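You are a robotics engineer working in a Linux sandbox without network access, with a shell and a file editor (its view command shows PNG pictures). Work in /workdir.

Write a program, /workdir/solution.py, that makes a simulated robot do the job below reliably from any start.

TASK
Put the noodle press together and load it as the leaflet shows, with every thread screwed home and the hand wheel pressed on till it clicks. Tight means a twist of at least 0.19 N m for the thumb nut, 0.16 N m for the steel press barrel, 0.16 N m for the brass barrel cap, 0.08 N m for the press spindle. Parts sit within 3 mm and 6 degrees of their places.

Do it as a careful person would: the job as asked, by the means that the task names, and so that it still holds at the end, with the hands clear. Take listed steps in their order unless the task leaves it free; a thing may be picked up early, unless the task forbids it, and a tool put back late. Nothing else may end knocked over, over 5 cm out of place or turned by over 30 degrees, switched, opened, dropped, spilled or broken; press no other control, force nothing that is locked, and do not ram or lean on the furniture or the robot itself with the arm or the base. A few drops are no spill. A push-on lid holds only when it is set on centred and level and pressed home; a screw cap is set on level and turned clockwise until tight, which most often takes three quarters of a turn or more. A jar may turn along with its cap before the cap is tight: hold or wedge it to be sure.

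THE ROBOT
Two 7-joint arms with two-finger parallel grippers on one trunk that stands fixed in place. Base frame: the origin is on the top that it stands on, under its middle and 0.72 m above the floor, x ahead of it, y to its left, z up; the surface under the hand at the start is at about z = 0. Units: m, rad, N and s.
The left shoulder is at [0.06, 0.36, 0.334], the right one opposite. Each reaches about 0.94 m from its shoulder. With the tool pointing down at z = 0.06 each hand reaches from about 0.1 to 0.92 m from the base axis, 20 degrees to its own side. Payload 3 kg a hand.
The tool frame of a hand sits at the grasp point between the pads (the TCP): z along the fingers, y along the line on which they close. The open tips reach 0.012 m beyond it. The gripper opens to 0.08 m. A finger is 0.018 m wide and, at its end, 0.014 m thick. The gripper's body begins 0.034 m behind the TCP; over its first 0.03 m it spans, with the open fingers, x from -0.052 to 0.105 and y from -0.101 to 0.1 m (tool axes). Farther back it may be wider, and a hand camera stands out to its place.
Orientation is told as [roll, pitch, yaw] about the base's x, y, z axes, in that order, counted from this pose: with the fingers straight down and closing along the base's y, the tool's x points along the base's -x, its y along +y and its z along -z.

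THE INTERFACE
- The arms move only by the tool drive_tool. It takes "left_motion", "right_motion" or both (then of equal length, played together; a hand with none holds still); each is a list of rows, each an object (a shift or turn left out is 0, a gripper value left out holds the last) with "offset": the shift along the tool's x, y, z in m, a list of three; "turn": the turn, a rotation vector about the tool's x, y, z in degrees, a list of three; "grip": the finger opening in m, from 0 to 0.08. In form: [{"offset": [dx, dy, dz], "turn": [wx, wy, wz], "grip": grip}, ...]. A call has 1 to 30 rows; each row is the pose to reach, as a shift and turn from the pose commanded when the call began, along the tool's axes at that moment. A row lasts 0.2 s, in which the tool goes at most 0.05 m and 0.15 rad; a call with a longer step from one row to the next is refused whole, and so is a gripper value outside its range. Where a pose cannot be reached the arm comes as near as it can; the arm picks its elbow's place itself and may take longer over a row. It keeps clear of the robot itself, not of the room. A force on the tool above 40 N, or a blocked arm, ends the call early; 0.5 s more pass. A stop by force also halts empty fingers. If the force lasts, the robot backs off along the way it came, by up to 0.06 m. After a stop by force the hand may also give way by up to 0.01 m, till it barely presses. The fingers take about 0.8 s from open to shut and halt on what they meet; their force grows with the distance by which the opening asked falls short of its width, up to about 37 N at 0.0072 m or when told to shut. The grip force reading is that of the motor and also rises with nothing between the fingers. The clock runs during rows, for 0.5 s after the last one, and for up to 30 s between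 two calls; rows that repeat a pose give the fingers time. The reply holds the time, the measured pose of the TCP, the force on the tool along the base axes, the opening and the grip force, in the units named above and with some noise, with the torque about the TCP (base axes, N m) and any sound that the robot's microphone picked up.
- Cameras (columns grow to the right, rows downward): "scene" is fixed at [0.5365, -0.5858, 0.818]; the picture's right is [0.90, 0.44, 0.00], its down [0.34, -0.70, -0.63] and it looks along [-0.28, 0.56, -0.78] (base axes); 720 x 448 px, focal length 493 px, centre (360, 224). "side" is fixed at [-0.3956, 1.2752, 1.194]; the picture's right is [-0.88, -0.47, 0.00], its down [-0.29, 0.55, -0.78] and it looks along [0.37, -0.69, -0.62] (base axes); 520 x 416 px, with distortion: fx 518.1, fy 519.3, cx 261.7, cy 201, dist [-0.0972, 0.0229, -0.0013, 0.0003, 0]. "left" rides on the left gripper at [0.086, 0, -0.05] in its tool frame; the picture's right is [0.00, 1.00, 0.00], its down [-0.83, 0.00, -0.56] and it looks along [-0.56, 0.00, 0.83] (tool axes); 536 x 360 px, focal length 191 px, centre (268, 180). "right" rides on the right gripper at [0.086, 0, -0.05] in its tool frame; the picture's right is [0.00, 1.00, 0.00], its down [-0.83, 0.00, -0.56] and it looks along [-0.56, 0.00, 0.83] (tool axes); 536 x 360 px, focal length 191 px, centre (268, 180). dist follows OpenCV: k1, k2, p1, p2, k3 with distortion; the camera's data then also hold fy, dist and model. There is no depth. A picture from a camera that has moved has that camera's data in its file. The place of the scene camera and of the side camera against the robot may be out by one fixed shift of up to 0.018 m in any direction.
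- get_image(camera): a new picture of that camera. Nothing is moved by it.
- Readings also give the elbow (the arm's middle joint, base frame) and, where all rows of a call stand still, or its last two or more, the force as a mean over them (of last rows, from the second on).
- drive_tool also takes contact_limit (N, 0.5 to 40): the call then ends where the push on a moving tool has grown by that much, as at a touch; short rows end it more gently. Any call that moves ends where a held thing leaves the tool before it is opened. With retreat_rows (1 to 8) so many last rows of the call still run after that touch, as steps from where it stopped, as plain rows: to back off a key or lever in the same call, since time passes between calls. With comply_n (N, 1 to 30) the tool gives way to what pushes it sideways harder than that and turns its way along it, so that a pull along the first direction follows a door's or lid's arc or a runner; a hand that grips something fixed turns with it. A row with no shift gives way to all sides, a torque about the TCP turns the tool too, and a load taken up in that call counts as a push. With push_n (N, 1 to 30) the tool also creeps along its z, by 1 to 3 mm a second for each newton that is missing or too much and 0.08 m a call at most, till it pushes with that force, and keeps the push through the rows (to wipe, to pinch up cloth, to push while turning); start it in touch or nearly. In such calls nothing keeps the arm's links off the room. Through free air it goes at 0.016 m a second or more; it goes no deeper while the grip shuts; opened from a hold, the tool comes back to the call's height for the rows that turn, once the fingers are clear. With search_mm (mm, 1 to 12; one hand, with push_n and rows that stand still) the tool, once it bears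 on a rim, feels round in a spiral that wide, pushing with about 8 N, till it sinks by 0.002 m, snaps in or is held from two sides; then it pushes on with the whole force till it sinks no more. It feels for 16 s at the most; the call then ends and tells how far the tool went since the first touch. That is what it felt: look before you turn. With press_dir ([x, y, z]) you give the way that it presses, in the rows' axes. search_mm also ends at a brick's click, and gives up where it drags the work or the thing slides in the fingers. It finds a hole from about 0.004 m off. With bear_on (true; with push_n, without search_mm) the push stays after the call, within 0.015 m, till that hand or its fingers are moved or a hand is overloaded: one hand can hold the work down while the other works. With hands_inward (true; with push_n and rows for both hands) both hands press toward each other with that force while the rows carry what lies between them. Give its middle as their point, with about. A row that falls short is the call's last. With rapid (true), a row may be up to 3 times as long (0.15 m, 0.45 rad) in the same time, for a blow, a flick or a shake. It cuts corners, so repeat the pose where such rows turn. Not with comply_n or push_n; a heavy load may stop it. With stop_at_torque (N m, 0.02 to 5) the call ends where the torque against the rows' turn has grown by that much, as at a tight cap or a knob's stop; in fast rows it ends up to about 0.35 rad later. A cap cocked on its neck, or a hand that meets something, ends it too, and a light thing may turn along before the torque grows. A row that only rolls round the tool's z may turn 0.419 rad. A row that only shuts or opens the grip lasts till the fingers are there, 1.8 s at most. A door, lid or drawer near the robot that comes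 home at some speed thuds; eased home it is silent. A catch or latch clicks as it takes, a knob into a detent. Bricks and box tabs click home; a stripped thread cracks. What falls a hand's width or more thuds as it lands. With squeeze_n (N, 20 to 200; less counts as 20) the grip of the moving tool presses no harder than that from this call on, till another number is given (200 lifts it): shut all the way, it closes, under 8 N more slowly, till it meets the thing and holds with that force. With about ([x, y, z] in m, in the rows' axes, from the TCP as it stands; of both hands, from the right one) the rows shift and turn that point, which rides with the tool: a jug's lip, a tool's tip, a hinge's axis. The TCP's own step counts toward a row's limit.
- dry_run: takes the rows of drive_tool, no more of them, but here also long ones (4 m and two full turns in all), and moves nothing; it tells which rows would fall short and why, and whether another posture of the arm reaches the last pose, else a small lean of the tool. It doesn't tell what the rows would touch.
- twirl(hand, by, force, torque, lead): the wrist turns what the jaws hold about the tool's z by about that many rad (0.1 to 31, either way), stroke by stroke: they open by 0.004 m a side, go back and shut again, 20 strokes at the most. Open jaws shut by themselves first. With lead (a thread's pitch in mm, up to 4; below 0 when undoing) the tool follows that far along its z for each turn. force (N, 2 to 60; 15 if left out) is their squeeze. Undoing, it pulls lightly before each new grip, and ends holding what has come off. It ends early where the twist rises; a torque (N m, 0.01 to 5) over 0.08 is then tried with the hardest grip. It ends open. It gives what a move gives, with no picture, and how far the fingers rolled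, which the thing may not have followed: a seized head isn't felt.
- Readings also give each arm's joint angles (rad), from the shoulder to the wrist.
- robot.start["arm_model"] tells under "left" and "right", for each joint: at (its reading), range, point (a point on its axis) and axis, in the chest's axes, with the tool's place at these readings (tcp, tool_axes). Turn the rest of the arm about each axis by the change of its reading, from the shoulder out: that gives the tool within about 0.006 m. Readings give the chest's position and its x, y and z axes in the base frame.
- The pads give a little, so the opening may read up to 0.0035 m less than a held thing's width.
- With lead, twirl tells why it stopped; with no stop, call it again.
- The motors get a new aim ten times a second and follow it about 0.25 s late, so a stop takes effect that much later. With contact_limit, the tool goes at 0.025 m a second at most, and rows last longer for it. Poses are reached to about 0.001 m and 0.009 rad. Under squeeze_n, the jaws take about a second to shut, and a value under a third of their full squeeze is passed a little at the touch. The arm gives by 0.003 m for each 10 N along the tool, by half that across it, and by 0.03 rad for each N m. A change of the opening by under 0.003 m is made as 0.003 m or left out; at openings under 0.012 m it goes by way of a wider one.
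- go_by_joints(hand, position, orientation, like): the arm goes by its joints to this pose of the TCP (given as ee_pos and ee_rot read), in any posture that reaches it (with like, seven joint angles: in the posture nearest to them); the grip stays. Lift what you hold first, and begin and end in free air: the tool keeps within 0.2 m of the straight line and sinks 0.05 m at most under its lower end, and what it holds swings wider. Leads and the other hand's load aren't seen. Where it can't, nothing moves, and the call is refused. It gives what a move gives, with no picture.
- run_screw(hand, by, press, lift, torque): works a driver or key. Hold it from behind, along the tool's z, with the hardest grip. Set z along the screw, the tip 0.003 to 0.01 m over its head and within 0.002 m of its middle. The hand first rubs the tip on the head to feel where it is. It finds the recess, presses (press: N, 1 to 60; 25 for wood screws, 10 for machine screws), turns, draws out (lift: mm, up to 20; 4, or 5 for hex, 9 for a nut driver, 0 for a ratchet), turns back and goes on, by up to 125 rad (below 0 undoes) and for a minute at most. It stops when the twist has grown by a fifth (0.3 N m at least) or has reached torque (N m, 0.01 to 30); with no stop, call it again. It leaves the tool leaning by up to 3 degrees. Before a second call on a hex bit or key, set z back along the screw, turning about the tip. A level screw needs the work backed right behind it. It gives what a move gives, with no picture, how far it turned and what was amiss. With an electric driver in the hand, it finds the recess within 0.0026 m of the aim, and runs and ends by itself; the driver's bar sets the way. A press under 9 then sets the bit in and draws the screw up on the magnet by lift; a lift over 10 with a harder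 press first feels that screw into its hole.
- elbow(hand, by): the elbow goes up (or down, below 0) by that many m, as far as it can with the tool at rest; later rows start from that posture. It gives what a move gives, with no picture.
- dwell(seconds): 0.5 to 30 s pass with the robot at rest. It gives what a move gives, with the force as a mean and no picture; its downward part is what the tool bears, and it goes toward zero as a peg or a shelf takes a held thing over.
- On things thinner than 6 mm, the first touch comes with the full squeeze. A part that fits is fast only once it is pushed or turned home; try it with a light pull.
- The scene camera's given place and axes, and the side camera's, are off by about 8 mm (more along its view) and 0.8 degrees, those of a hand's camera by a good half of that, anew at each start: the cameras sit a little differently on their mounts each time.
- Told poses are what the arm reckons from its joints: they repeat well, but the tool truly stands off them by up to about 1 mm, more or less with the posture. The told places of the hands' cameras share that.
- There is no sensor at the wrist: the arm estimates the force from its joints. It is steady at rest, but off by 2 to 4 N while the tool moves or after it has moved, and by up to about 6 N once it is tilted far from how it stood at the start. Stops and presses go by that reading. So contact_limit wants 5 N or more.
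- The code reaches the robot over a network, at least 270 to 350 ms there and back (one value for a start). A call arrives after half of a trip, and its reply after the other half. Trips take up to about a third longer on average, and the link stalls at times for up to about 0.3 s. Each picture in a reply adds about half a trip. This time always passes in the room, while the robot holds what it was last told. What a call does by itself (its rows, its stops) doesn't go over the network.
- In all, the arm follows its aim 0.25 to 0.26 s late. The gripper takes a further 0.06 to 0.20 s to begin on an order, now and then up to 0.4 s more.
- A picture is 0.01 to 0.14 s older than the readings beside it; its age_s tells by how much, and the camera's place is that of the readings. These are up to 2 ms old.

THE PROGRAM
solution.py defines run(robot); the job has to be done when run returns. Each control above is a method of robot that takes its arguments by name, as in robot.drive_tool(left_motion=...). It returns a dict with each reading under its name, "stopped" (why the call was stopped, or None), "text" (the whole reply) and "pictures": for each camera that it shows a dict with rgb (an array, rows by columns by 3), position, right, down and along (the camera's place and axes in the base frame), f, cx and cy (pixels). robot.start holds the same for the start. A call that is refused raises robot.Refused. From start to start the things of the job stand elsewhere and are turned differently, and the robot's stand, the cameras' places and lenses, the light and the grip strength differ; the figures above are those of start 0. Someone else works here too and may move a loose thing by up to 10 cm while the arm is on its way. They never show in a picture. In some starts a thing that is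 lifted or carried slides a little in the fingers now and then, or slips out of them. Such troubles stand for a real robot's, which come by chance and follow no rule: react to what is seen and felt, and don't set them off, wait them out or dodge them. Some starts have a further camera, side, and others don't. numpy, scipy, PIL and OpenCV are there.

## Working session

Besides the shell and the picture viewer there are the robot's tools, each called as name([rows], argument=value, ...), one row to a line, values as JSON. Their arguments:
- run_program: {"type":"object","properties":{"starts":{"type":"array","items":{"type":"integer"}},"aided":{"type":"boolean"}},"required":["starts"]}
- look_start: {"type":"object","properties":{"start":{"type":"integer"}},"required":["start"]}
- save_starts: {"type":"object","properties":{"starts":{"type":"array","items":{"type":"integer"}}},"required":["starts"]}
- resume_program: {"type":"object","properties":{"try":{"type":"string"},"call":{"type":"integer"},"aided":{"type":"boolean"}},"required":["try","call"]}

Start 0 reads:
t: 0.0
left_ee_pos: [0.5009, 0.481, 0.3115]
left_ee_rot: [0.002, 0.0, 0.002]
left_wrist_force: [0.0, 0.0, 0.0]
left_torque: [0.0, 0.0, 0.0]
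left_opening: 0.08
left_gripper_force: 0.1
left_joint angles: [-0.257, -0.246, -0.01, 2.398, -0.003, 0.99, -0.262]
left_elbow: [0.0631, 0.3619, 0.6609]
right_ee_pos: [0.596, 0.0814, 0.2575]
right_ee_rot: [0.0, 0.0, 0.0]
right_wrist_force: [0.0, 0.0, 0.0]
right_torque: [0.0, 0.0, 0.0]
right_opening: 0.08
right_gripper_force: 0.0
right_joint angles: [0.637, 0.515, 0.063, 1.536, -0.035, 1.091, 0.709]
right_elbow: [0.2401, -0.2202, 0.5679]
chest position: [0.0, 0.0002, 0.334]
chest axes: [[1.0, 0.0004, 0.0], [-0.0004, 1.0, 0.0], [0.0, 0.0, 1.0]]
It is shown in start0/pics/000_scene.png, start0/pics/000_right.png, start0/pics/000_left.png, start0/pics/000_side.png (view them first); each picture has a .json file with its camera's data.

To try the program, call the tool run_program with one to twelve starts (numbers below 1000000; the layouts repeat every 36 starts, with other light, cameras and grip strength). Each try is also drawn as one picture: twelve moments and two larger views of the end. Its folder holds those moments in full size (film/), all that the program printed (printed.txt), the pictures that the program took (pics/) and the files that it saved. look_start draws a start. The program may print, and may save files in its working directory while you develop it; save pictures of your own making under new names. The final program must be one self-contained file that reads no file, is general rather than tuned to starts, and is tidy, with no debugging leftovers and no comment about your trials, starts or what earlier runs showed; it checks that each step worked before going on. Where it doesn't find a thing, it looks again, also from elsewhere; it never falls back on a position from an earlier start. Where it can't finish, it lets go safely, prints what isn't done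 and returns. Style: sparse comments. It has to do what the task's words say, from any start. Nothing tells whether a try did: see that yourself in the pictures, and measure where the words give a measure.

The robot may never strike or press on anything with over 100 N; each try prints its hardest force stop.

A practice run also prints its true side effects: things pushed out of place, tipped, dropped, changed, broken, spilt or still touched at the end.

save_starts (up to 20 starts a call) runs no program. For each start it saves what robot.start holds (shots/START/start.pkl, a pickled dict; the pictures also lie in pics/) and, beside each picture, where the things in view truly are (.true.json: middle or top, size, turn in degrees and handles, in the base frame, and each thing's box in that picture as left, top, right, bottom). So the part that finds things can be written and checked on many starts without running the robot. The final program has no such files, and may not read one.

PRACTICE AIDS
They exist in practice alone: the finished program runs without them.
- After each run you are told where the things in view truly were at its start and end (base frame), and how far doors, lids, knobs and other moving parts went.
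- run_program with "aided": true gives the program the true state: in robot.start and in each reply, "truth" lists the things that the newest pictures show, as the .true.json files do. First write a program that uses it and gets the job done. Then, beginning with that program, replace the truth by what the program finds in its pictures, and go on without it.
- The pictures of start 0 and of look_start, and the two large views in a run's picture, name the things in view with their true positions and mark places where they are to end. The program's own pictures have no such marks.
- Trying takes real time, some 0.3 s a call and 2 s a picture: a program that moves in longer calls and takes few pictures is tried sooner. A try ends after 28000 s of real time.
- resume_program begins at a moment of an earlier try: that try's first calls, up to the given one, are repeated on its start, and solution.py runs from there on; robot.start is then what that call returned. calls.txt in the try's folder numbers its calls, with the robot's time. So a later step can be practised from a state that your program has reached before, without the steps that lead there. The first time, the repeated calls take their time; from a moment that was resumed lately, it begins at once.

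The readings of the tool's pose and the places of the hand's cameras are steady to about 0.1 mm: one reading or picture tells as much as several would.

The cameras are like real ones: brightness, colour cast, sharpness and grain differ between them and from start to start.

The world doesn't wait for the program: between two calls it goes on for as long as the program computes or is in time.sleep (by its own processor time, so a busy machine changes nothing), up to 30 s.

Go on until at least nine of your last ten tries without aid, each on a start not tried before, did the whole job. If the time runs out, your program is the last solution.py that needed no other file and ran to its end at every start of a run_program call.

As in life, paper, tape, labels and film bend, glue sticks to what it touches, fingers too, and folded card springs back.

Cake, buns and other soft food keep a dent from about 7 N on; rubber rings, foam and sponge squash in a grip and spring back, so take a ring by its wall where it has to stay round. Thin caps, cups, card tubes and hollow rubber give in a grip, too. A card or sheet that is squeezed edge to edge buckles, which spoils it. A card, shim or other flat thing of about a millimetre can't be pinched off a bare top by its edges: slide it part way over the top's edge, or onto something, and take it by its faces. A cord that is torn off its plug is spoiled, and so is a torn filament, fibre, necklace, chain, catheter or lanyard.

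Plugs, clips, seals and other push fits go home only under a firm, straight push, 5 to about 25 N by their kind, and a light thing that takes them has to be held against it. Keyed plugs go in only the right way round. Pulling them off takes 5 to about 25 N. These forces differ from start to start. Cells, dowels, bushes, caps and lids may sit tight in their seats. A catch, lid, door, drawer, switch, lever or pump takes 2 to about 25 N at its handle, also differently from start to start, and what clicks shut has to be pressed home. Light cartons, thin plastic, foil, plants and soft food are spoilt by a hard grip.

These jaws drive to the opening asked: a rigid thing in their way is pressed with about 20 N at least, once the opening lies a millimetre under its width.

```bash
cd /workdir; ls -laR . | head -50; cat start0/pics/*.json; nproc; free -g; python3 -V
```

```text
.:
total 16
drwxr-xr-x  4 agent agent 4096 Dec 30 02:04 .
drwxr-xr-x 22 root  root  4096 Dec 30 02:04 ..
drwxr-xr-x  2 agent agent 4096 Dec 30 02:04 pics
drwxr-xr-x  3 agent agent 4096 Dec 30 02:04 start0

./pics:
total 8
drwxr-xr-x 2 agent agent 4096 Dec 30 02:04 .
drwxr-xr-x 4 agent agent 4096 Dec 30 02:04 ..

./start0:
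total 12
drwxr-xr-x 3 agent agent 4096 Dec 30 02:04 .
drwxr-xr-x 4 agent agent 4096 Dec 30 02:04 ..
drwxr-xr-x 2 agent agent 4096 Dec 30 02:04 pics

./start0/pics:
total 1304
drwxr-xr-x 2 agent agent   4096 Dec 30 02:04 .
drwxr-xr-x 3 agent agent   4096 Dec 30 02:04 ..
-rw-r--r-- 1 agent agent    192 Jan  1  1970 000_left.json
-rw-r--r-- 1 agent agent 233890 Jan  1  1970 000_left.png
-rw-r--r-- 1 agent agent    194 Jan  1  1970 000_right.json
-rw-r--r-- 1 agent agent 255239 Jan  1  1970 000_right.png
-rw-r--r-- 1 agent agent    196 Jan  1  1970 000_scene.json
-rw-r--r-- 1 agent agent 480890 Jan  1  1970 000_scene.png
-rw-r--r-- 1 agent agent    278 Jan  1  1970 000_side.json
-rw-r--r-- 1 agent agent 330215 Jan  1  1970 000_side.png
{"position": [0.415, 0.4816, 0.3619], "right": [-0.0031, 1.0, 0.0002], "down": [0.8265, 0.0024, 0.563], "along": [0.563, 0.0019, -0.8265], "f": 190.6, "cx": 268.0, "cy": 180.0, "age_s": 0.048}{"position": [0.51, 0.0809, 0.3076], "right": [-0.0016, 1.0, -0.0005], "down": [0.8265, 0.0016, 0.5631], "along": [0.5631, 0.0005, -0.8265], "f": 190.6, "cx": 268.0, "cy": 180.0, "age_s": 0.027}{"position": [0.5365, -0.5858, 0.818], "right": [0.8968, 0.4425, 0.0], "down": [0.3443, -0.6979, -0.628], "along": [-0.2779, 0.5632, -0.7782], "f": 492.9, "cx": 360.0, "cy": 224.0, "age_s": 0.032}{"position": [-0.3956, 1.2752, 1.194], "right": [-0.8822, -0.4708, 0.0], "down": [-0.2937, 0.5505, -0.7815], "along": [0.3679, -0.6895, -0.6239], "f": 518.1, "cx": 261.7, "cy": 201.0, "fy": 519.3, "dist": [-0.0972, 0.0229, -0.0013, 0.0003, 0], "model": "radial", "age_s": 0.021}2
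               total        used        free      shared  buff/cache   available
Mem:               3           0           3           0           0           3
Swap:              0           0           0
Python 3.13.15
```

View /workdir/start0/pics/000_scene.png

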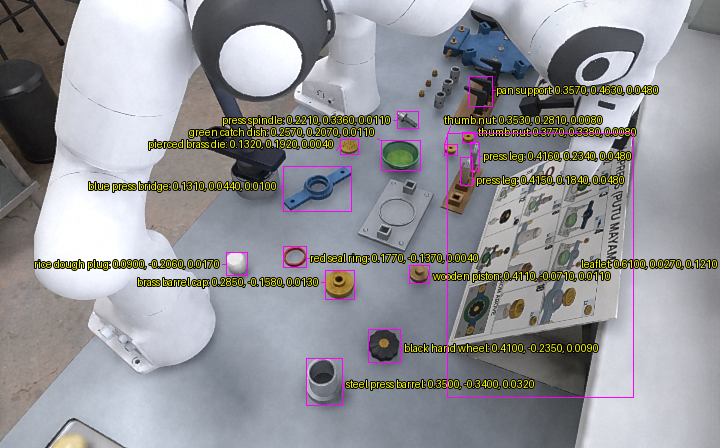

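View /workdir/start0/pics/000_right.png

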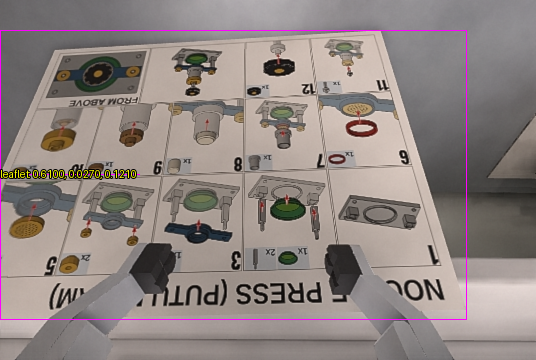

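View /workdir/start0/pics/000_left.png

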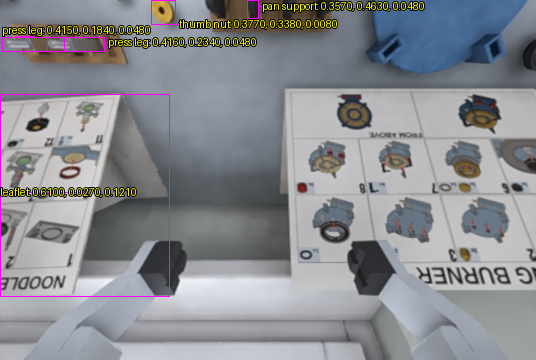

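View /workdir/start0/pics/000_side.png

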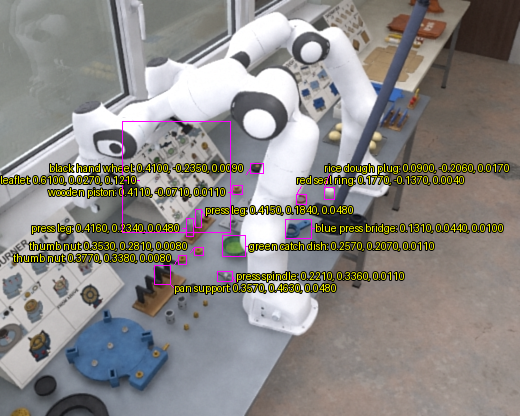

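save_starts(starts=[0,1,2,3,4,5,6,7,8,9,10,11,12,13,14,15,16,17,18,19])

```text
shots/0: start.pkl, pics/000_scene.true.json, pics/000_right.true.json, pics/000_left.true.json, pics/000_side.true.json
shots/1: start.pkl, pics/000_scene.true.json, pics/000_right.true.json, pics/000_left.true.json, pics/000_side.true.json
shots/2: start.pkl, pics/000_scene.true.json, pics/000_right.true.json, pics/000_left.true.json, pics/000_side.true.json
shots/3: start.pkl, pics/000_scene.true.json, pics/000_right.true.json, pics/000_left.true.json, pics/000_side.true.json
shots/4: start.pkl, pics/000_scene.true.json, pics/000_right.true.json, pics/000_left.true.json, pics/000_side.true.json
shots/5: start.pkl, pics/000_scene.true.json, pics/000_right.true.json, pics/000_left.true.json, pics/000_side.true.json
shots/6: start.pkl, pics/000_scene.true.json, pics/000_right.true.json, pics/000_left.true.json, pics/000_side.true.json
shots/7: start.pkl, pics/000_scene.true.json, pics/000_right.true.json, pics/000_left.true.json, pics/000_side.true.json
shots/8: start.pkl, pics/000_scene.true.json, pics/000_right.true.json, pics/000_left.true.json, pics/000_side.true.json
shots/9: start.pkl, pics/000_scene.true.json, pics/000_right.true.json, pics/000_left.true.json, pics/000_side.true.json
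shots/10: start.pkl, pics/000_scene.true.json, pics/000_right.true.json, pics/000_left.true.json, pics/000_side.true.json
shots/11: start.pkl, pics/000_scene.true.json, pics/000_right.true.json, pics/000_left.true.json, pics/000_side.true.json
shots/12: start.pkl, pics/000_scene.true.json, pics/000_right.true.json, pics/000_left.true.json, pics/000_side.true.json
shots/13: start.pkl, pics/000_scene.true.json, pics/000_right.true.json, pics/000_left.true.json, pics/000_side.true.json
shots/14: start.pkl, pics/000_scene.true.json, pics/000_right.true.json, pics/000_left.true.json, pics/000_side.true.json
shots/15: start.pkl, pics/000_scene.true.json, pics/000_right.true.json, pics/000_left.true.json, pics/000_side.true.json
shots/16: start.pkl, pics/000_scene.true.json, pics/000_right.true.json, pics/000_left.true.json, pics/000_side.true.json
shots/17: start.pkl, pics/000_scene.true.json, pics/000_right.true.json, pics/000_left.true.json, pics/000_side.true.json
shots/18: start.pkl, pics/000_scene.true.json, pics/000_right.true.json, pics/000_left.true.json, pics/000_side.true.json
shots/19: start.pkl, pics/000_scene.true.json, pics/000_right.true.json, pics/000_left.true.json, pics/000_side.true.json
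```

```bash
cd /workdir; ls shots/0 shots/0/pics; cat shots/0/pics/000_scene.true.json; echo; python3 -c "
import pickle
d=pickle.load(open('shots/0/start.pkl','rb'))
for k,v in d.items():
    if k=='pictures':
        for c,p in v.items(): print(c,{kk:(vv if kk!='rgb' else vv.shape) for kk,vv in p.items()})
    else: print(k,repr(v))
"; pip list 2>/dev/null
```

```text
shots/0:
pics
start.pkl

shots/0/pics:
000_left.json
000_left.png
000_left.true.json
000_right.json
000_right.png
000_right.true.json
000_scene.json
000_scene.png
000_scene.true.json
000_side.json
000_side.png
000_side.true.json
{"time_s": 0.0, "things": [{"name": "press leg", "centre": [0.416, 0.234, 0.048], "size": [0.014, 0.014, 0.086], "yaw": -91.0, "tilt": 0, "foot_top_z": [0.005, 0.091], "box": [470, 142, 479, 170]}, {"name": "press leg", "centre": [0.415, 0.184, 0.048], "size": [0.014, 0.014, 0.086], "yaw": -91.0, "tilt": 0, "foot_top_z": [0.005, 0.091], "box": [460, 157, 472, 185]}, {"name": "green catch dish", "centre": [0.257, 0.207, 0.011], "size": [0.088, 0.088, 0.022], "yaw": 97.0, "tilt": 0, "foot_top_z": [0.0, 0.022], "box": [381, 140, 420, 170]}, {"name": "blue press bridge", "centre": [0.131, 0.044, 0.01], "size": [0.166, 0.064, 0.02], "yaw": 65.0, "tilt": 0, "foot_top_z": [0.0, 0.02], "box": [283, 166, 351, 211]}, {"name": "pierced brass die", "centre": [0.132, 0.192, 0.004], "size": [0.044, 0.044, 0.008], "yaw": -177.0, "tilt": 0, "foot_top_z": [0.0, 0.008], "box": [340, 139, 358, 154]}, {"name": "red seal ring", "centre": [0.177, -0.137, 0.004], "size": [0.044, 0.044, 0.008], "yaw": 112.0, "tilt": 0, "foot_top_z": [0.0, 0.008], "box": [283, 246, 306, 267]}, {"name": "rice dough plug", "centre": [0.09, -0.206, 0.017], "size": [0.034, 0.034, 0.034], "yaw": -176.0, "tilt": 0, "foot_top_z":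 [0.0, 0.034], "box": [226, 252, 247, 275]}, {"name": "wooden piston", "centre": [0.411, -0.071, 0.011], "size": [0.036, 0.036, 0.022], "yaw": 120.0, "tilt": 0, "foot_top_z": [0.0, 0.023], "box": [409, 265, 429, 283]}, {"name": "thumb nut", "centre": [0.377, 0.338, 0.008], "size": [0.027, 0.027, 0.015], "yaw": -34.0, "tilt": 0, "foot_top_z": [0.0, 0.015], "box": [462, 132, 474, 143]}, {"name": "thumb nut", "centre": [0.353, 0.281, 0.008], "size": [0.027, 0.027, 0.015], "yaw": -72.0, "tilt": 0, "foot_top_z": [0.0, 0.015], "box": [444, 144, 457, 155]}, {"name": "steel press barrel", "centre": [0.35, -0.34, 0.032], "size": [0.058, 0.058, 0.064], "yaw": -34.0, "tilt": 0, "foot_top_z": [0.0, 0.064], "box": [306, 358, 342, 405]}, {"name": "brass barrel cap", "centre": [0.285, -0.158, 0.013], "size": [0.054, 0.054, 0.026], "yaw": 107.0, "tilt": 0, "foot_top_z": [0.0, 0.026], "box": [325, 270, 354, 299]}, {"name": "press spindle", "centre": [0.221, 0.336, 0.011], "size": [0.025, 0.025, 0.059], "yaw": -13.0, "tilt": 80, "foot_top_z": [-0.007, 0.029], "box": [397, 111, 418, 128]}, {"name": "black hand wheel", "centre": [0.41, -0.235, 0.009], "size": [0.054, 0.054, 0.017], "yaw": -149.0, "tilt": 0, "foot_top_z": [0.0, 0.017], "box": [368, 329, 400, 362]}, {"name": "leaflet", "centre": [0.61, 0.027, 0.121], "size": [0.42, 0.227, 0.242], "yaw": -87.0, "tilt": 0, "foot_top_z": [0.0, 0.242], "box": [447, 133, 633, 397]}, {"name": "pan support", "centre": [0.357, 0.463, 0.048], "size": [0.056, 0.008, 0.08], "yaw": 0.0, "tilt": 0, "foot_top_z": [0.008, 0.088], "box": [469, 76, 492, 106]}]}
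stopped None
text 't: 0.0\nleft_ee_pos: [0.5009, 0.481, 0.3115]\nleft_ee_rot: [0.002, 0.0, 0.002]\nleft_wrist_force: [0.0, 0.0, 0.0]\nleft_torque: [0.0, 0.0, 0.0]\nleft_opening: 0.08\nleft_gripper_force: 0.1\nleft_joint angles: [-0.257, -0.246, -0.01, 2.398, -0.003, 0.99, -0.262]\nleft_elbow: [0.0631, 0.3619, 0.6609]\nright_ee_pos: [0.596, 0.0814, 0.2575]\nright_ee_rot: [0.0, 0.0, 0.0]\nright_wrist_force: [0.0, 0.0, 0.0]\nright_torque: [0.0, 0.0, 0.0]\nright_opening: 0.08\nright_gripper_force: 0.0\nright_joint angles: [0.637, 0.515, 0.063, 1.536, -0.035, 1.091, 0.709]\nright_elbow: [0.2401, -0.2202, 0.5679]\nchest position: [0.0, 0.0002, 0.334]\nchest axes: [[1.0, 0.0004, 0.0], [-0.0004, 1.0, 0.0], [0.0, 0.0, 1.0]]'
t 0.0
left_ee_pos [0.5009, 0.481, 0.3115]
left_ee_rot [0.002, 0.0, 0.002]
left_wrist_force [0.0, 0.0, 0.0]
left_torque [0.0, 0.0, 0.0]
left_opening 0.08
left_gripper_force 0.1
left_joint angles [-0.257, -0.246, -0.01, 2.398, -0.003, 0.99, -0.262]
left_elbow [0.0631, 0.3619, 0.6609]
right_ee_pos [0.596, 0.0814, 0.2575]
right_ee_rot [0.0, 0.0, 0.0]
right_wrist_force [0.0, 0.0, 0.0]
right_torque [0.0, 0.0, 0.0]
right_opening 0.08
right_gripper_force 0.0
right_joint angles [0.637, 0.515, 0.063, 1.536, -0.035, 1.091, 0.709]
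right_elbow [0.2401, -0.2202, 0.5679]
chest position [0.0, 0.0002, 0.334]
chest axes [[1.0, 0.0004, 0.0], [-0.0004, 1.0, 0.0], [0.0, 0.0, 1.0]]
scene {'position': array([ 0.5365, -0.5858,  0.818 ]), 'right': array([0.8968, 0.4425, 0.    ]), 'down': array([ 0.3443, -0.6979, -0.628 ]), 'along': array([-0.2779,  0.5632, -0.7782]), 'f': 492.9, 'cx': 360.0, 'cy': 224.0, 'age_s': 0.032, 'rgb': (448, 720, 3)}
right {'position': array([0.51  , 0.0809, 0.3076]), 'right': array([-1.6e-03,  1.0e+00, -5.0e-04]), 'down': array([0.8265, 0.0016, 0.5631]), 'along': array([ 5.631e-01,  5.000e-04, -8.265e-01]), 'f': 190.6, 'cx': 268.0, 'cy': 180.0, 'age_s': 0.027, 'rgb': (360, 536, 3)}
left {'position': array([0.415 , 0.4816, 0.3619]), 'right': array([-3.1e-03,  1.0e+00,  2.0e-04]), 'down': array([0.8265, 0.0024, 0.563 ]), 'along': array([ 0.563 ,  0.0019, -0.8265]), 'f': 190.6, 'cx': 268.0, 'cy': 180.0, 'age_s': 0.048, 'rgb': (360, 536, 3)}
side {'position': array([-0.3956,  1.2752,  1.194 ]), 'right': array([-0.8822, -0.4708,  0.    ]), 'down': array([-0.2937,  0.5505, -0.7815]), 'along': array([ 0.3679, -0.6895, -0.6239]), 'f': 518.1, 'cx': 261.7, 'cy': 201.0, 'fy': 519.3, 'dist': array([-0.0972,  0.0229, -0.0013,  0.0003,  0.    ]), 'model': 'radial', 'age_s': 0.021, 'rgb': (416, 520, 3)}
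arm_model {'left': {'at': [-0.25604, -0.24609, -0.01065, 2.39843, -0.00436, 0.98873, -0.2625], 'range': [[-2.86234, 2.86234], [-1.72788, 1.72788], [-2.86234, 2.86234], [0.10472, 3.03687], [-2.86234, 2.86234], [-0.57596, 3.12414], [-3.64774, 2.07694]], 'point': [[0.06, 0.36, 0.0], [0.06, 0.36, 0.0], [-0.0145, 0.3405, 0.3065], [0.0627, 0.3616, 0.3266], [0.4161, 0.4576, 0.1846], [0.4161, 0.4576, 0.1846], [0.5011, 0.4807, 0.0776]], 'axis': [[0.0, 0.0, -1.0], [-0.2532, 0.9674, 0.0], [0.2357, 0.0617, -0.9699], [-0.2631, 0.9648, -0.0026], [-0.8065, -0.2185, 0.5494], [-0.2608, 0.9654, 0.001], [-0.0001, -0.0011, 1.0]], 'slides': [False, False, False, False, False, False, False], 'tcp': [0.5011, 0.4808, -0.0224], 'tool_axes': [[-1.0, -0.0014, -0.0001], [-0.0014, 1.0, 0.0011], [0.0001, 0.0011, -1.0]]}, 'right': {'at': [0.63774, 0.51522, 0.06266, 1.53606, -0.03456, 1.09083, 0.70843], 'range': [[-2.86234, 2.86234], [-1.72788, 1.72788], [-2.86234, 2.86234], [0.10472, 3.03687], [-2.86234, 2.86234], [-0.57596, 3.12414], [-3.64774, 2.07694]], 'point': [[0.06, -0.36, 0.0], [0.06, -0.36, 0.0], [0.1851, -0.2673, 0.275], [0.2396, -0.2205, 0.2344], [0.5291, 0.0237, 0.1305], [0.5291, 0.0237, 0.1305], [0.596, 0.081, 0.0235]], 'axis': [[0.0, 0.0, 1.0], [-0.5954, 0.8035, 0.0], [0.3959, 0.2934, 0.8702], [-0.638, 0.7695, 0.0308], [0.6739, 0.5772, -0.4612], [-0.6505, 0.7595, 0.0001], [0.0003, 0.0004, -1.0]], 'slides': [False, False, False, False, False, False, False], 'tcp': [0.596, 0.081, -0.0765], 'tool_axes': [[-1.0, 0.0003, -0.0003], [0.0003, 1.0, 0.0004], [0.0003, 0.0004, -1.0]]}}
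```

save_starts(starts=[20,21,22,23,24,25,26,27,28,29,30,31,32,33,34,35])

```text
shots/20: start.pkl, pics/000_scene.true.json, pics/000_right.true.json, pics/000_left.true.json, pics/000_side.true.json
shots/21: start.pkl, pics/000_scene.true.json, pics/000_right.true.json, pics/000_left.true.json, pics/000_side.true.json
shots/22: start.pkl, pics/000_scene.true.json, pics/000_right.true.json, pics/000_left.true.json, pics/000_side.true.json
shots/23: start.pkl, pics/000_scene.true.json, pics/000_right.true.json, pics/000_left.true.json, pics/000_side.true.json
shots/24: start.pkl, pics/000_scene.true.json, pics/000_right.true.json, pics/000_left.true.json, pics/000_side.true.json
shots/25: start.pkl, pics/000_scene.true.json, pics/000_right.true.json, pics/000_left.true.json, pics/000_side.true.json
shots/26: start.pkl, pics/000_scene.true.json, pics/000_right.true.json, pics/000_left.true.json, pics/000_side.true.json
shots/27: start.pkl, pics/000_scene.true.json, pics/000_right.true.json, pics/000_left.true.json, pics/000_side.true.json
shots/28: start.pkl, pics/000_scene.true.json, pics/000_right.true.json, pics/000_left.true.json, pics/000_side.true.json
shots/29: start.pkl, pics/000_scene.true.json, pics/000_right.true.json, pics/000_left.true.json, pics/000_side.true.json
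shots/30: start.pkl, pics/000_scene.true.json, pics/000_right.true.json, pics/000_left.true.json, pics/000_side.true.json
shots/31: start.pkl, pics/000_scene.true.json, pics/000_right.true.json, pics/000_left.true.json, pics/000_side.true.json
shots/32: start.pkl, pics/000_scene.true.json, pics/000_right.true.json, pics/000_left.true.json, pics/000_side.true.json
shots/33: start.pkl, pics/000_scene.true.json, pics/000_right.true.json, pics/000_left.true.json, pics/000_side.true.json
shots/34: start.pkl, pics/000_scene.true.json, pics/000_right.true.json, pics/000_left.true.json, pics/000_side.true.json
shots/35: start.pkl, pics/000_scene.true.json, pics/000_right.true.json, pics/000_left.true.json, pics/000_side.true.json
```

```bash
cd /workdir; mkdir -p tmp; python3 -c "
from PIL import Image
import numpy as np
for g in range(3):
    ims=[Image.open(f'shots/{i}/pics/000_scene.png') for i in range(g*6,g*6+6)]
    W=Image.new('RGB',(720*2,448*3))
    for k,im in enumerate(ims): W.paste(im,((k%2)*720,(k//2)*448))
    W.save(f'tmp/m{g}.png')
im=Image.open('shots/0/pics/000_right.png').rotate(180).resize((536*3,360*3),Image.LANCZOS); im.save('tmp/leaf0.png')
"
```

```text
(no output)
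```

View /workdir/tmp/m0.png

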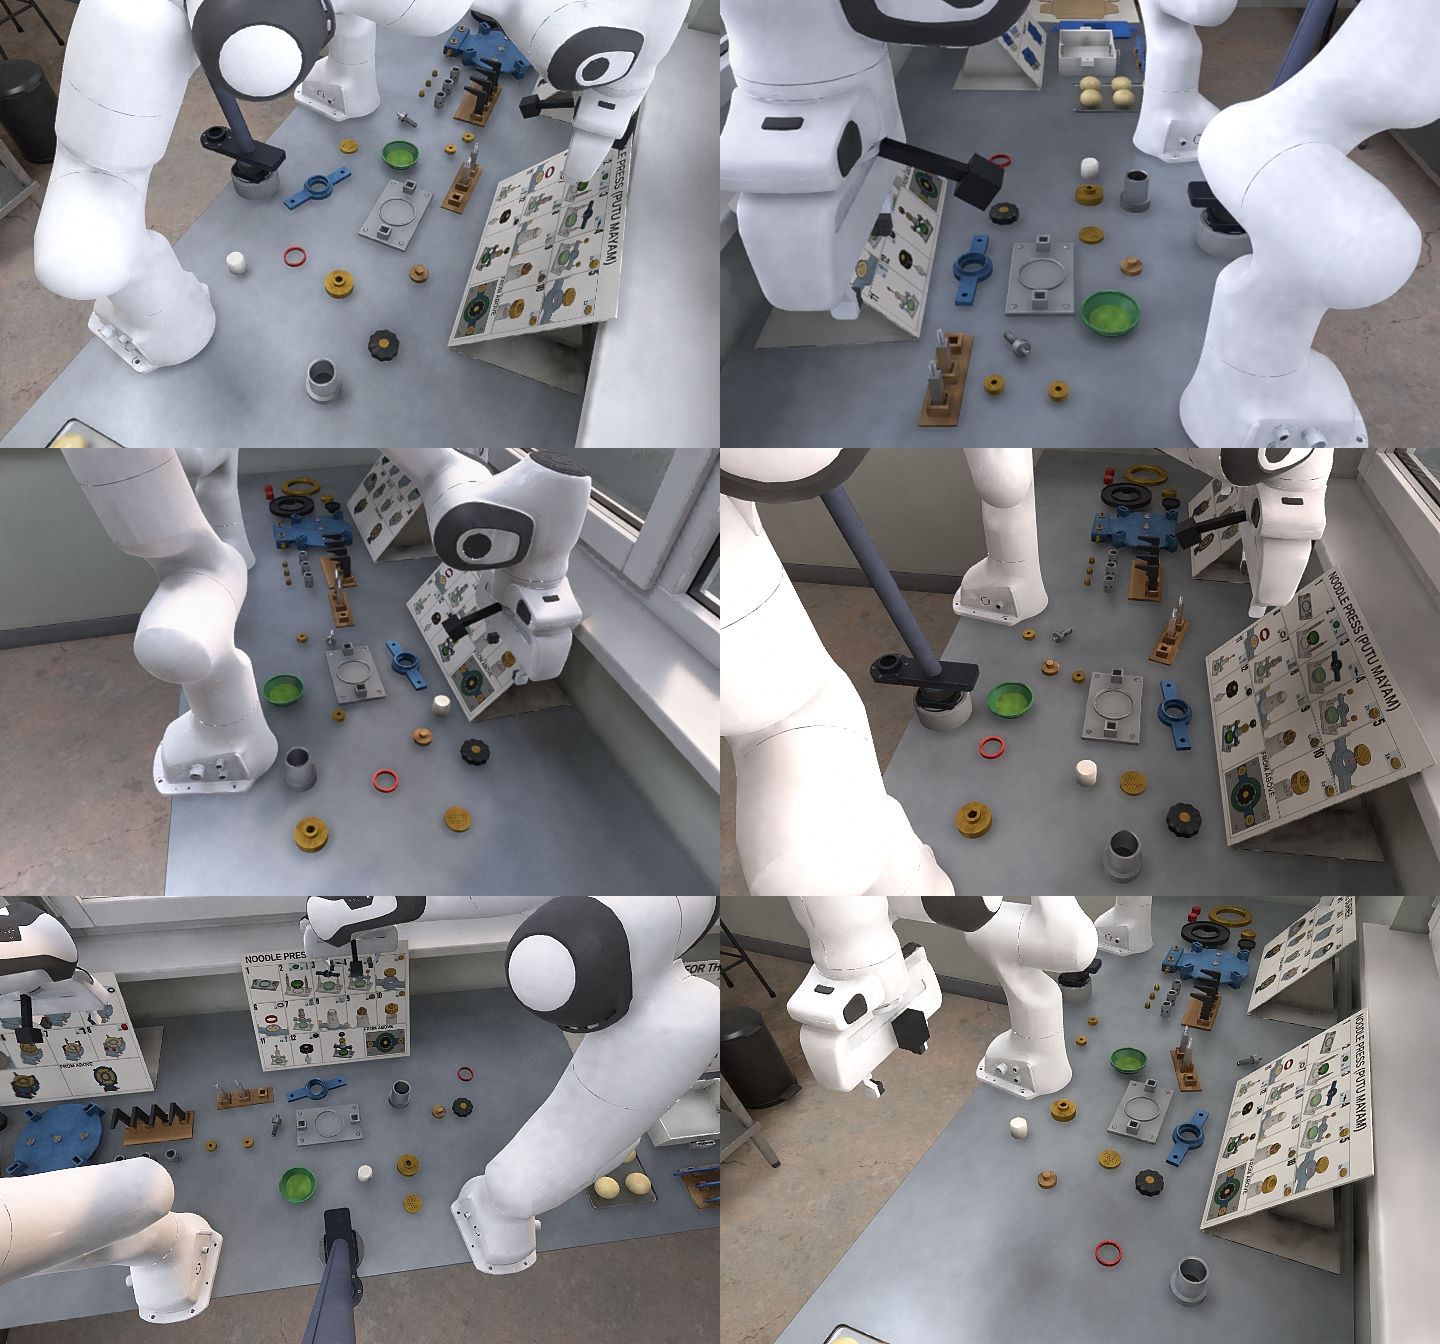

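View /workdir/tmp/leaf0.png

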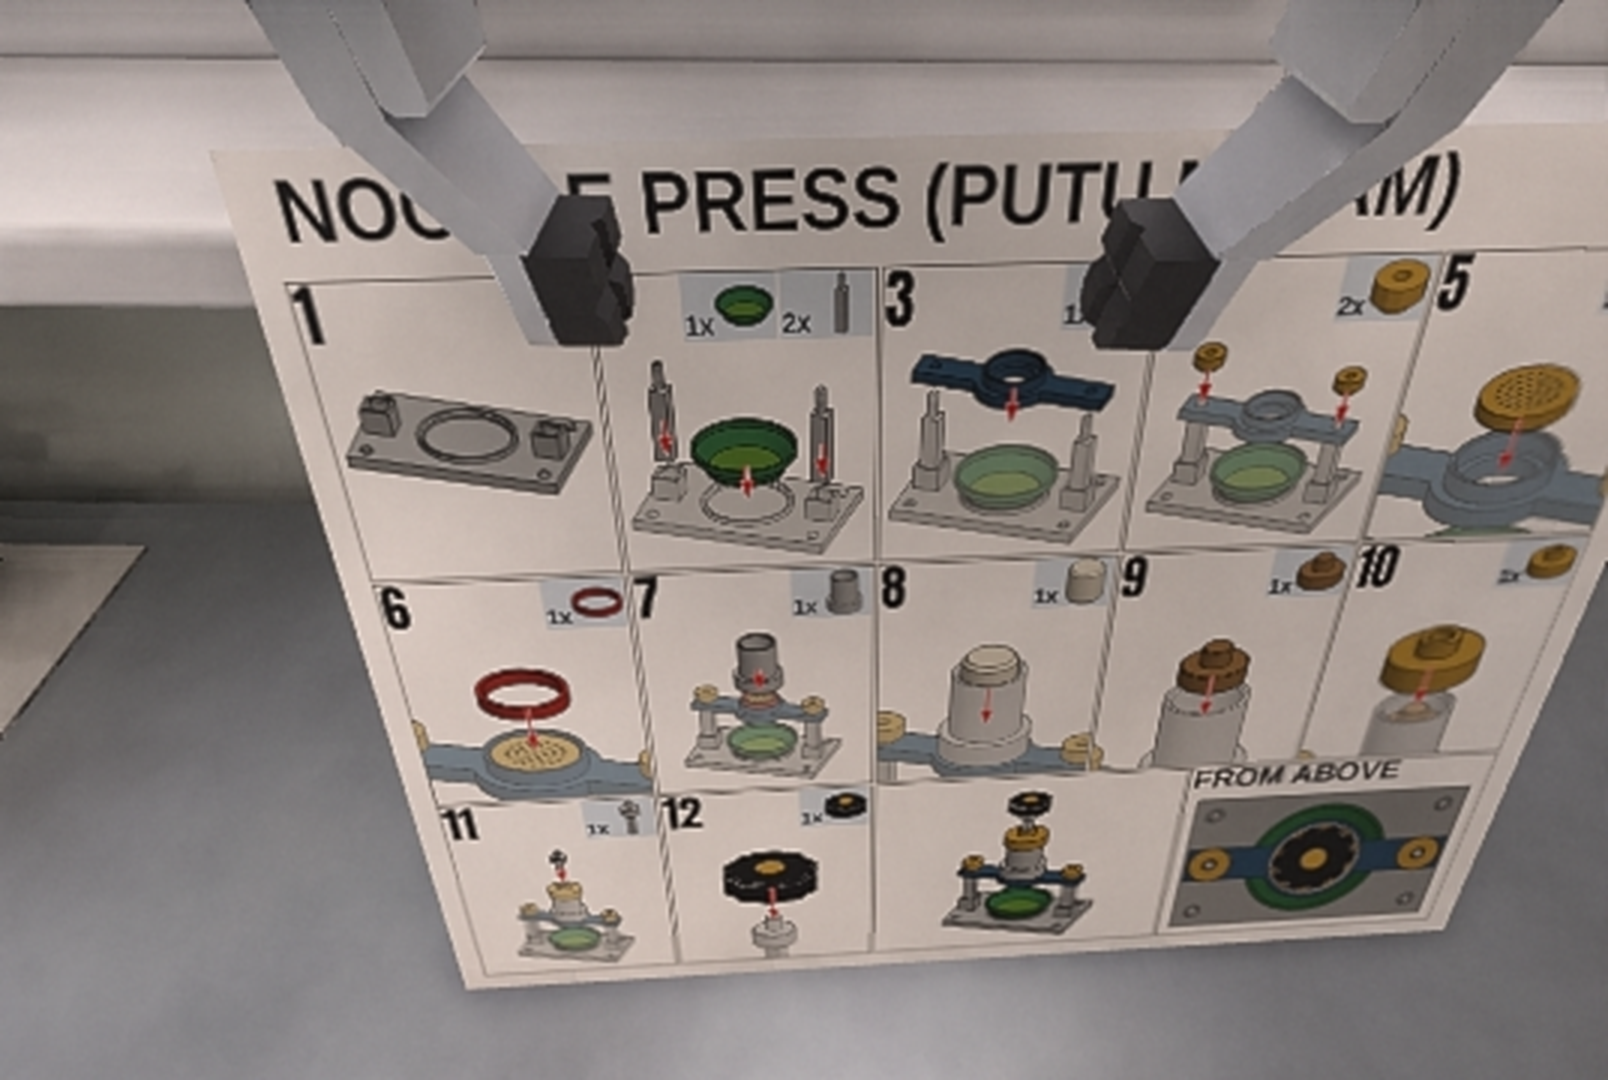

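```bash
cd /workdir; cat > tmp/lay.py <<'E'
import json,glob,pickle,collections
import numpy as np
T=collections.defaultdict(list)
for s in range(36):
    d=pickle.load(open(f'shots/{s}/start.pkl','rb'))
    things={}
    for f in glob.glob(f'shots/{s}/pics/*.true.json'):
        for t in json.load(open(f))['things']:
            things[(t['name'],tuple(t['centre']))]=t
    print(s,'L',d['left_ee_pos'],d['left_ee_rot'],'R',d['right_ee_pos'],d['right_ee_rot'],list(d['pictures']),np.round(d['pictures']['scene']['position'],2),d['pictures']['scene']['f'],d['pictures']['left']['f'],d['pictures']['right']['f'], d['chest position'])
    for t in things.values(): T[t['name']].append((s,t))
for n,l in T.items():
    c=np.array([t['centre'] for s,t in l]); sz=np.array([t['size'] for s,t in l])
    print(n,len(l),'min',c.min(0),'max',c.max(0),'size',sz.min(0),sz.max(0),'tilt',set(t['tilt'] for s,t in l), 'keys',set(k for s,t in l for k in t))
pickle.dump(dict(T),open('tmp/T.pkl','wb'))
E
python3 tmp/lay.py
```

```text
0 L [0.5009, 0.481, 0.3115] [0.002, 0.0, 0.002] R [0.596, 0.0814, 0.2575] [0.0, 0.0, 0.0] ['scene', 'right', 'left', 'side'] [ 0.54 -0.59  0.82] 492.9 190.6 190.6 [0.0, 0.0002, 0.334]
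1 L [0.4237, 0.4764, 0.3542] [0.0, 0.002, 0.002] R [0.6369, -0.0038, 0.2974] [0.002, 0.0, 0.0] ['scene', 'right', 'left', 'side'] [0.28 0.84 0.66] 606.7 190.6 190.6 [0.0001, 0.0001, 0.334]
2 L [0.6052, 0.0443, 0.3165] [0.0, 0.0, 0.002] R [0.4981, -0.4622, 0.2479] [0.002, 0.0, 0.002] ['scene', 'right', 'left', 'side'] [ 0.17 -0.93  0.73] 467.2 190.6 190.6 [-0.0, -0.0002, 0.3339]
3 L [0.4945, 0.4547, 0.2856] [0.0, 0.0, 0.0] R [0.4843, -0.0197, 0.3426] [0.0, 0.0, 0.002] ['scene', 'right', 'left', 'side'] [ 0.34 -0.61  0.73] 498.1 190.6 190.6 [-0.0001, 0.0002, 0.3341]
4 L [0.4675, 0.4831, 0.2968] [0.002, 0.0, -0.002] R [0.5876, -0.0938, 0.2728] [0.0, -0.002, 0.0] ['scene', 'right', 'left', 'side'] [-0.09 -0.01  0.86] 359.9 190.6 190.6 [-0.0, -0.0001, 0.3338]
5 L [0.5601, -0.0403, 0.3552] [-0.004, 0.002, 0.002] R [0.0682, -0.7798, 0.3469] [0.0, -0.003, -0.005] ['scene', 'right', 'left', 'side'] [ 0.47 -1.16  0.76] 492.3 190.6 190.6 [-0.0001, 0.0, 0.3339]
6 L [0.5703, 0.2343, 0.2589] [0.0, 0.0, 0.0] R [0.5824, -0.2795, 0.3176] [0.0, 0.0, 0.0] ['scene', 'right', 'left', 'side'] [ 0.6  -0.65  0.66] 484.3 190.6 190.6 [-0.0001, -0.0001, 0.3339]
7 L [0.4884, 0.4498, 0.2989] [0.0, 0.0, 0.0] R [0.6055, -0.0911, 0.3162] [0.0, 0.002, 0.0] ['scene', 'right', 'left', 'side'] [-0.14 -0.27  0.88] 453.8 190.6 190.6 [-0.0001, -0.0001, 0.3341]
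8 L [0.4651, 0.3037, 0.305] [0.002, 0.0, -0.002] R [0.5452, -0.1267, 0.2856] [0.0, 0.002, -0.002] ['scene', 'right', 'left', 'side'] [ 0.31 -0.77  0.68] 516.7 190.6 190.6 [-0.0001, -0.0002, 0.3339]
9 L [0.5288, 0.4525, 0.3076] [0.0, 0.0, 0.0] R [0.5116, -0.0586, 0.342] [0.0, 0.0, 0.002] ['scene', 'right', 'left', 'side'] [ 0.35 -0.64  0.79] 507.6 190.6 190.6 [-0.0001, 0.0001, 0.3341]
10 L [0.5826, 0.3539, 0.2788] [0.0, 0.0, 0.002] R [0.6228, -0.1476, 0.2975] [0.0, -0.002, 0.0] ['scene', 'right', 'left', 'side'] [ 0.28 -0.78  0.7 ] 492.6 190.6 190.6 [-0.0001, 0.0001, 0.3339]
11 L [0.5666, 0.3805, 0.296] [0.0, 0.002, -0.002] R [0.6931, -0.0448, 0.301] [0.0, 0.0, 0.0] ['scene', 'right', 'left', 'side'] [0.25 0.75 0.62] 507.8 190.6 190.6 [0.0001, 0.0001, 0.3341]
12 L [0.545, 0.1783, 0.2754] [0.0, 0.0, 0.0] R [0.4806, -0.3657, 0.318] [0.0, -0.004, 0.0] ['scene', 'right', 'left', 'side'] [ 0.17 -0.73  0.78] 547.5 190.6 190.6 [-0.0001, -0.0001, 0.334]
13 L [0.4307, 0.3219, 0.3295] [0.0, 0.0, 0.0] R [0.5558, -0.0668, 0.3402] [0.0, 0.0, 0.0] ['scene', 'right', 'left', 'side'] [ 0.29 -1.03  0.97] 615.4 190.6 190.6 [-0.0, -0.0001, 0.3338]
14 L [0.5979, 0.3016, 0.2828] [0.0, 0.0, 0.002] R [0.5923, -0.1479, 0.3382] [0.0, 0.0, 0.0] ['scene', 'right', 'left', 'side'] [-0.09  0.01  0.86] 269.1 190.6 190.6 [-0.0001, -0.0003, 0.334]
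15 L [0.5698, 0.243, 0.2715] [0.0, 0.002, 0.0] R [0.5442, -0.1959, 0.3122] [0.0, -0.002, 0.002] ['scene', 'right', 'left', 'side'] [-0.1   0.34  0.8 ] 615.4 190.6 190.6 [0.0001, -0.0001, 0.3341]
16 L [0.4839, -0.0282, 0.268] [0.0, 0.0, 0.0] R [0.4572, -0.5093, 0.3552] [0.0, 0.002, 0.0] ['scene', 'right', 'left', 'side'] [-0.02 -0.76  0.87] 441.9 190.6 190.6 [0.0001, -0.0002, 0.3341]
17 L [0.532, 0.3724, 0.3007] [0.0, 0.0, 0.0] R [0.5545, -0.0754, 0.2961] [0.0, 0.0, 0.002] ['scene', 'right', 'left', 'side'] [ 0.31 -0.56  0.81] 598.1 190.6 190.6 [0.0, -0.0001, 0.3341]
18 L [0.5115, 0.4698, 0.3549] [0.0, 0.0, 0.0] R [0.6058, -0.1109, 0.3045] [0.0, 0.0, 0.0] ['scene', 'right', 'left', 'side'] [0.71 0.48 0.89] 487.4 190.6 190.6 [0.0, -0.0, 0.3341]
19 L [0.5045, 0.4024, 0.3481] [0.0, 0.0, 0.0] R [0.5515, -0.0978, 0.2901] [0.0, 0.0, 0.0] ['scene', 'right', 'left', 'side'] [-0.09  0.01  0.86] 304.0 190.6 190.6 [-0.0001, -0.0001, 0.334]
20 L [0.4777, 0.4963, 0.2744] [0.0, 0.0, 0.0] R [0.6203, 0.0229, 0.2494] [0.001, 0.0, 0.0] ['scene', 'right', 'left', 'side'] [ 0.43 -0.85  0.97] 615.4 190.6 190.6 [-0.0002, -0.0, 0.334]
21 L [0.5655, 0.4063, 0.3252] [0.0, 0.0, 0.0] R [0.5584, -0.0924, 0.3138] [0.0, 0.002, 0.0] ['scene', 'right', 'left', 'side'] [ 0.26 -0.77  0.77] 530.0 190.6 190.6 [-0.0, -0.0003, 0.334]
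22 L [0.5297, 0.4364, 0.3212] [0.0, 0.0, 0.001] R [0.6833, -0.0376, 0.2576] [0.0, 0.0, 0.0] ['scene', 'right', 'left', 'side'] [-0.09  0.01  0.86] 349.0 190.6 190.6 [-0.0, -0.0, 0.3341]
23 L [0.4982, 0.4891, 0.355] [0.0, 0.0, 0.0] R [0.6245, -0.0458, 0.2844] [0.0, 0.0, 0.0] ['scene', 'right', 'left', 'side'] [ 0.64 -0.6   0.61] 511.6 190.6 190.6 [-0.0001, 0.0002, 0.3339]
24 L [0.4919, 0.4566, 0.3197] [-0.004, 0.002, 0.0] R [0.4851, 0.0053, 0.2461] [0.0, 0.0, 0.0] ['scene', 'right', 'left', 'side'] [ 0.27 -0.85  1.04] 615.4 190.6 190.6 [-0.0002, -0.0, 0.334]
25 L [0.5096, 0.2178, 0.3119] [0.0, 0.002, 0.002] R [0.4969, -0.1735, 0.2981] [0.0, 0.0, 0.0] ['scene', 'right', 'left', 'side'] [0.07 0.56 0.67] 538.7 190.6 190.6 [0.0001, -0.0, 0.334]
26 L [0.5431, 0.2154, 0.2862] [0.0, 0.0, 0.0] R [0.6544, -0.2414, 0.2562] [0.0, 0.0, 0.0] ['scene', 'right', 'left', 'side'] [ 0.48 -0.65  0.73] 531.3 190.6 190.6 [-0.0, 0.0, 0.334]
27 L [0.4927, 0.4149, 0.3347] [0.0, -0.002, 0.0] R [0.4855, 0.0051, 0.3037] [0.0, 0.0, 0.0] ['scene', 'right', 'left', 'side'] [ 0.63 -0.9   0.91] 615.4 190.6 190.6 [0.0, -0.0, 0.334]
28 L [0.5824, 0.3791, 0.3058] [0.0, 0.0, 0.0] R [0.5356, -0.0494, 0.3309] [0.0, 0.0, 0.0] ['scene', 'right', 'left', 'side'] [ 0.35 -0.74  0.81] 528.6 190.6 190.6 [-0.0, -0.0003, 0.3339]
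29 L [0.5194, 0.2095, 0.2668] [0.0, 0.0, 0.002] R [0.6409, -0.2543, 0.2629] [0.0, 0.0, 0.0] ['scene', 'right', 'left', 'side'] [ 0.47 -0.83  0.82] 488.0 190.6 190.6 [-0.0001, -0.0, 0.334]
30 L [0.5122, 0.4429, 0.2681] [0.0, 0.0, 0.002] R [0.6136, -0.0472, 0.2935] [0.0, 0.001, 0.0] ['scene', 'right', 'left', 'side'] [ 0.26 -0.7   0.67] 491.4 190.6 190.6 [0.0001, -0.0, 0.3341]
31 L [0.5753, -0.0687, 0.2669] [0.0, 0.0, 0.0] R [0.3395, -0.4678, 0.3278] [-0.002, 0.004, 0.003] ['scene', 'right', 'left', 'side'] [ 0.3  -1.1   0.62] 545.0 190.6 190.6 [0.0002, 0.0, 0.334]
32 L [0.5459, 0.2542, 0.3161] [0.0, 0.0, 0.0] R [0.5345, -0.2047, 0.2737] [-0.002, 0.0, 0.003] ['scene', 'right', 'left', 'side'] [ 0.19 -0.93  0.65] 541.6 190.6 190.6 [0.0001, 0.0001, 0.3341]
33 L [0.5778, 0.3483, 0.262] [0.0, 0.0, 0.0] R [0.5473, -0.1445, 0.2588] [0.0, 0.0, 0.0] ['scene', 'right', 'left', 'side'] [ 0.48 -0.8   0.62] 517.5 190.6 190.6 [0.0, 0.0, 0.3341]
34 L [0.6818, 0.1468, 0.2763] [0.0, 0.002, -0.002] R [0.502, -0.2343, 0.3129] [0.0, 0.0, 0.0] ['scene', 'right', 'left', 'side'] [ 0.19 -0.74  0.77] 489.9 190.6 190.6 [0.0001, 0.0, 0.3339]
35 L [0.4384, 0.464, 0.3552] [0.002, 0.002, -0.002] R [0.5568, 0.0544, 0.3205] [0.0, 0.0, 0.002] ['scene', 'right', 'left', 'side'] [ 0.5  -0.6   0.69] 445.1 190.6 190.6 [-0.0001, -0.0001, 0.334]
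press leg 72 min [ 0.333 -0.228  0.048] max [0.453 0.387 0.048] size [0.014 0.014 0.086] [0.014 0.014 0.086] tilt {0} keys {'yaw', 'size', 'box', 'centre', 'foot_top_z', 'name', 'tilt'}
green catch dish 36 min [ 0.035 -0.257  0.011] max [0.335 0.352 0.011] size [0.088 0.088 0.022] [0.088 0.088 0.022] tilt {0} keys {'yaw', 'size', 'box', 'centre', 'foot_top_z', 'name', 'tilt'}
blue press bridge 36 min [ 0.12 -0.44  0.01] max [0.444 0.19  0.01 ] size [0.166 0.064 0.02 ] [0.166 0.064 0.02 ] tilt {0} keys {'yaw', 'size', 'box', 'centre', 'foot_top_z', 'name', 'tilt'}
pierced brass die 36 min [ 0.084 -0.599  0.004] max [0.462 0.231 0.004] size [0.044 0.044 0.008] [0.044 0.044 0.008] tilt {0} keys {'yaw', 'size', 'box', 'centre', 'foot_top_z', 'name', 'tilt'}
red seal ring 36 min [ 0.08  -0.749  0.004] max [0.424 0.081 0.004] size [0.044 0.044 0.008] [0.044 0.044 0.008] tilt {0} keys {'yaw', 'size', 'box', 'centre', 'foot_top_z', 'name', 'tilt'}
rice dough plug 36 min [ 0.075 -0.606  0.017] max [0.483 0.051 0.017] size [0.034 0.034 0.034] [0.034 0.034 0.034] tilt {0} keys {'yaw', 'size', 'box', 'centre', 'foot_top_z', 'name', 'tilt'}
wooden piston 36 min [ 0.101 -0.645  0.011] max [0.458 0.162 0.011] size [0.036 0.036 0.022] [0.036 0.036 0.022] tilt {0} keys {'yaw', 'size', 'box', 'centre', 'foot_top_z', 'name', 'tilt'}
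thumb nut 71 min [ 0.077 -0.318  0.008] max [0.587 0.402 0.008] size [0.027 0.027 0.015] [0.027 0.027 0.015] tilt {0} keys {'yaw', 'size', 'box', 'centre', 'foot_top_z', 'name', 'tilt'}
steel press barrel 36 min [ 0.084 -0.763  0.032] max [ 0.51  -0.077  0.032] size [0.058 0.058 0.064] [0.058 0.058 0.064] tilt {0} keys {'yaw', 'size', 'centre', 'foot_top_z', 'name', 'tilt'}
brass barrel cap 36 min [-0.015 -0.559  0.013] max [0.457 0.104 0.013] size [0.054 0.054 0.026] [0.054 0.054 0.026] tilt {0} keys {'yaw', 'size', 'box', 'centre', 'foot_top_z', 'name', 'tilt'}
press spindle 36 min [ 0.071 -0.197  0.011] max [0.553 0.406 0.015] size [0.025 0.025 0.059] [0.025 0.025 0.059] tilt {80, 99, 96} keys {'yaw', 'size', 'box', 'centre', 'foot_top_z', 'name', 'tilt'}
black hand wheel 36 min [ 0.106 -0.585  0.009] max [0.52  0.181 0.009] size [0.054 0.054 0.017] [0.054 0.054 0.017] tilt {0} keys {'yaw', 'size', 'box', 'centre', 'foot_top_z', 'name', 'tilt'}
leaflet 29 min [ 0.552 -0.177  0.121] max [0.627 0.112 0.121] size [0.42  0.227 0.242] [0.42  0.227 0.242] tilt {0} keys {'yaw', 'size', 'box', 'centre', 'foot_top_z', 'name', 'tilt'}
pan support 38 min [ 0.307 -0.031  0.048] max [0.357 0.513 0.048] size [0.056 0.008 0.08 ] [0.056 0.008 0.08 ] tilt {0} keys {'yaw', 'size', 'box', 'centre', 'foot_top_z', 'name', 'tilt'}
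leg rack 6 min [ 0.343 -0.12   0.011] max [0.453 0.24  0.011] size [0.15  0.048 0.022] [0.15  0.048 0.022] tilt {0} keys {'yaw', 'size', 'box', 'centre', 'foot_top_z', 'name', 'tilt'}
```

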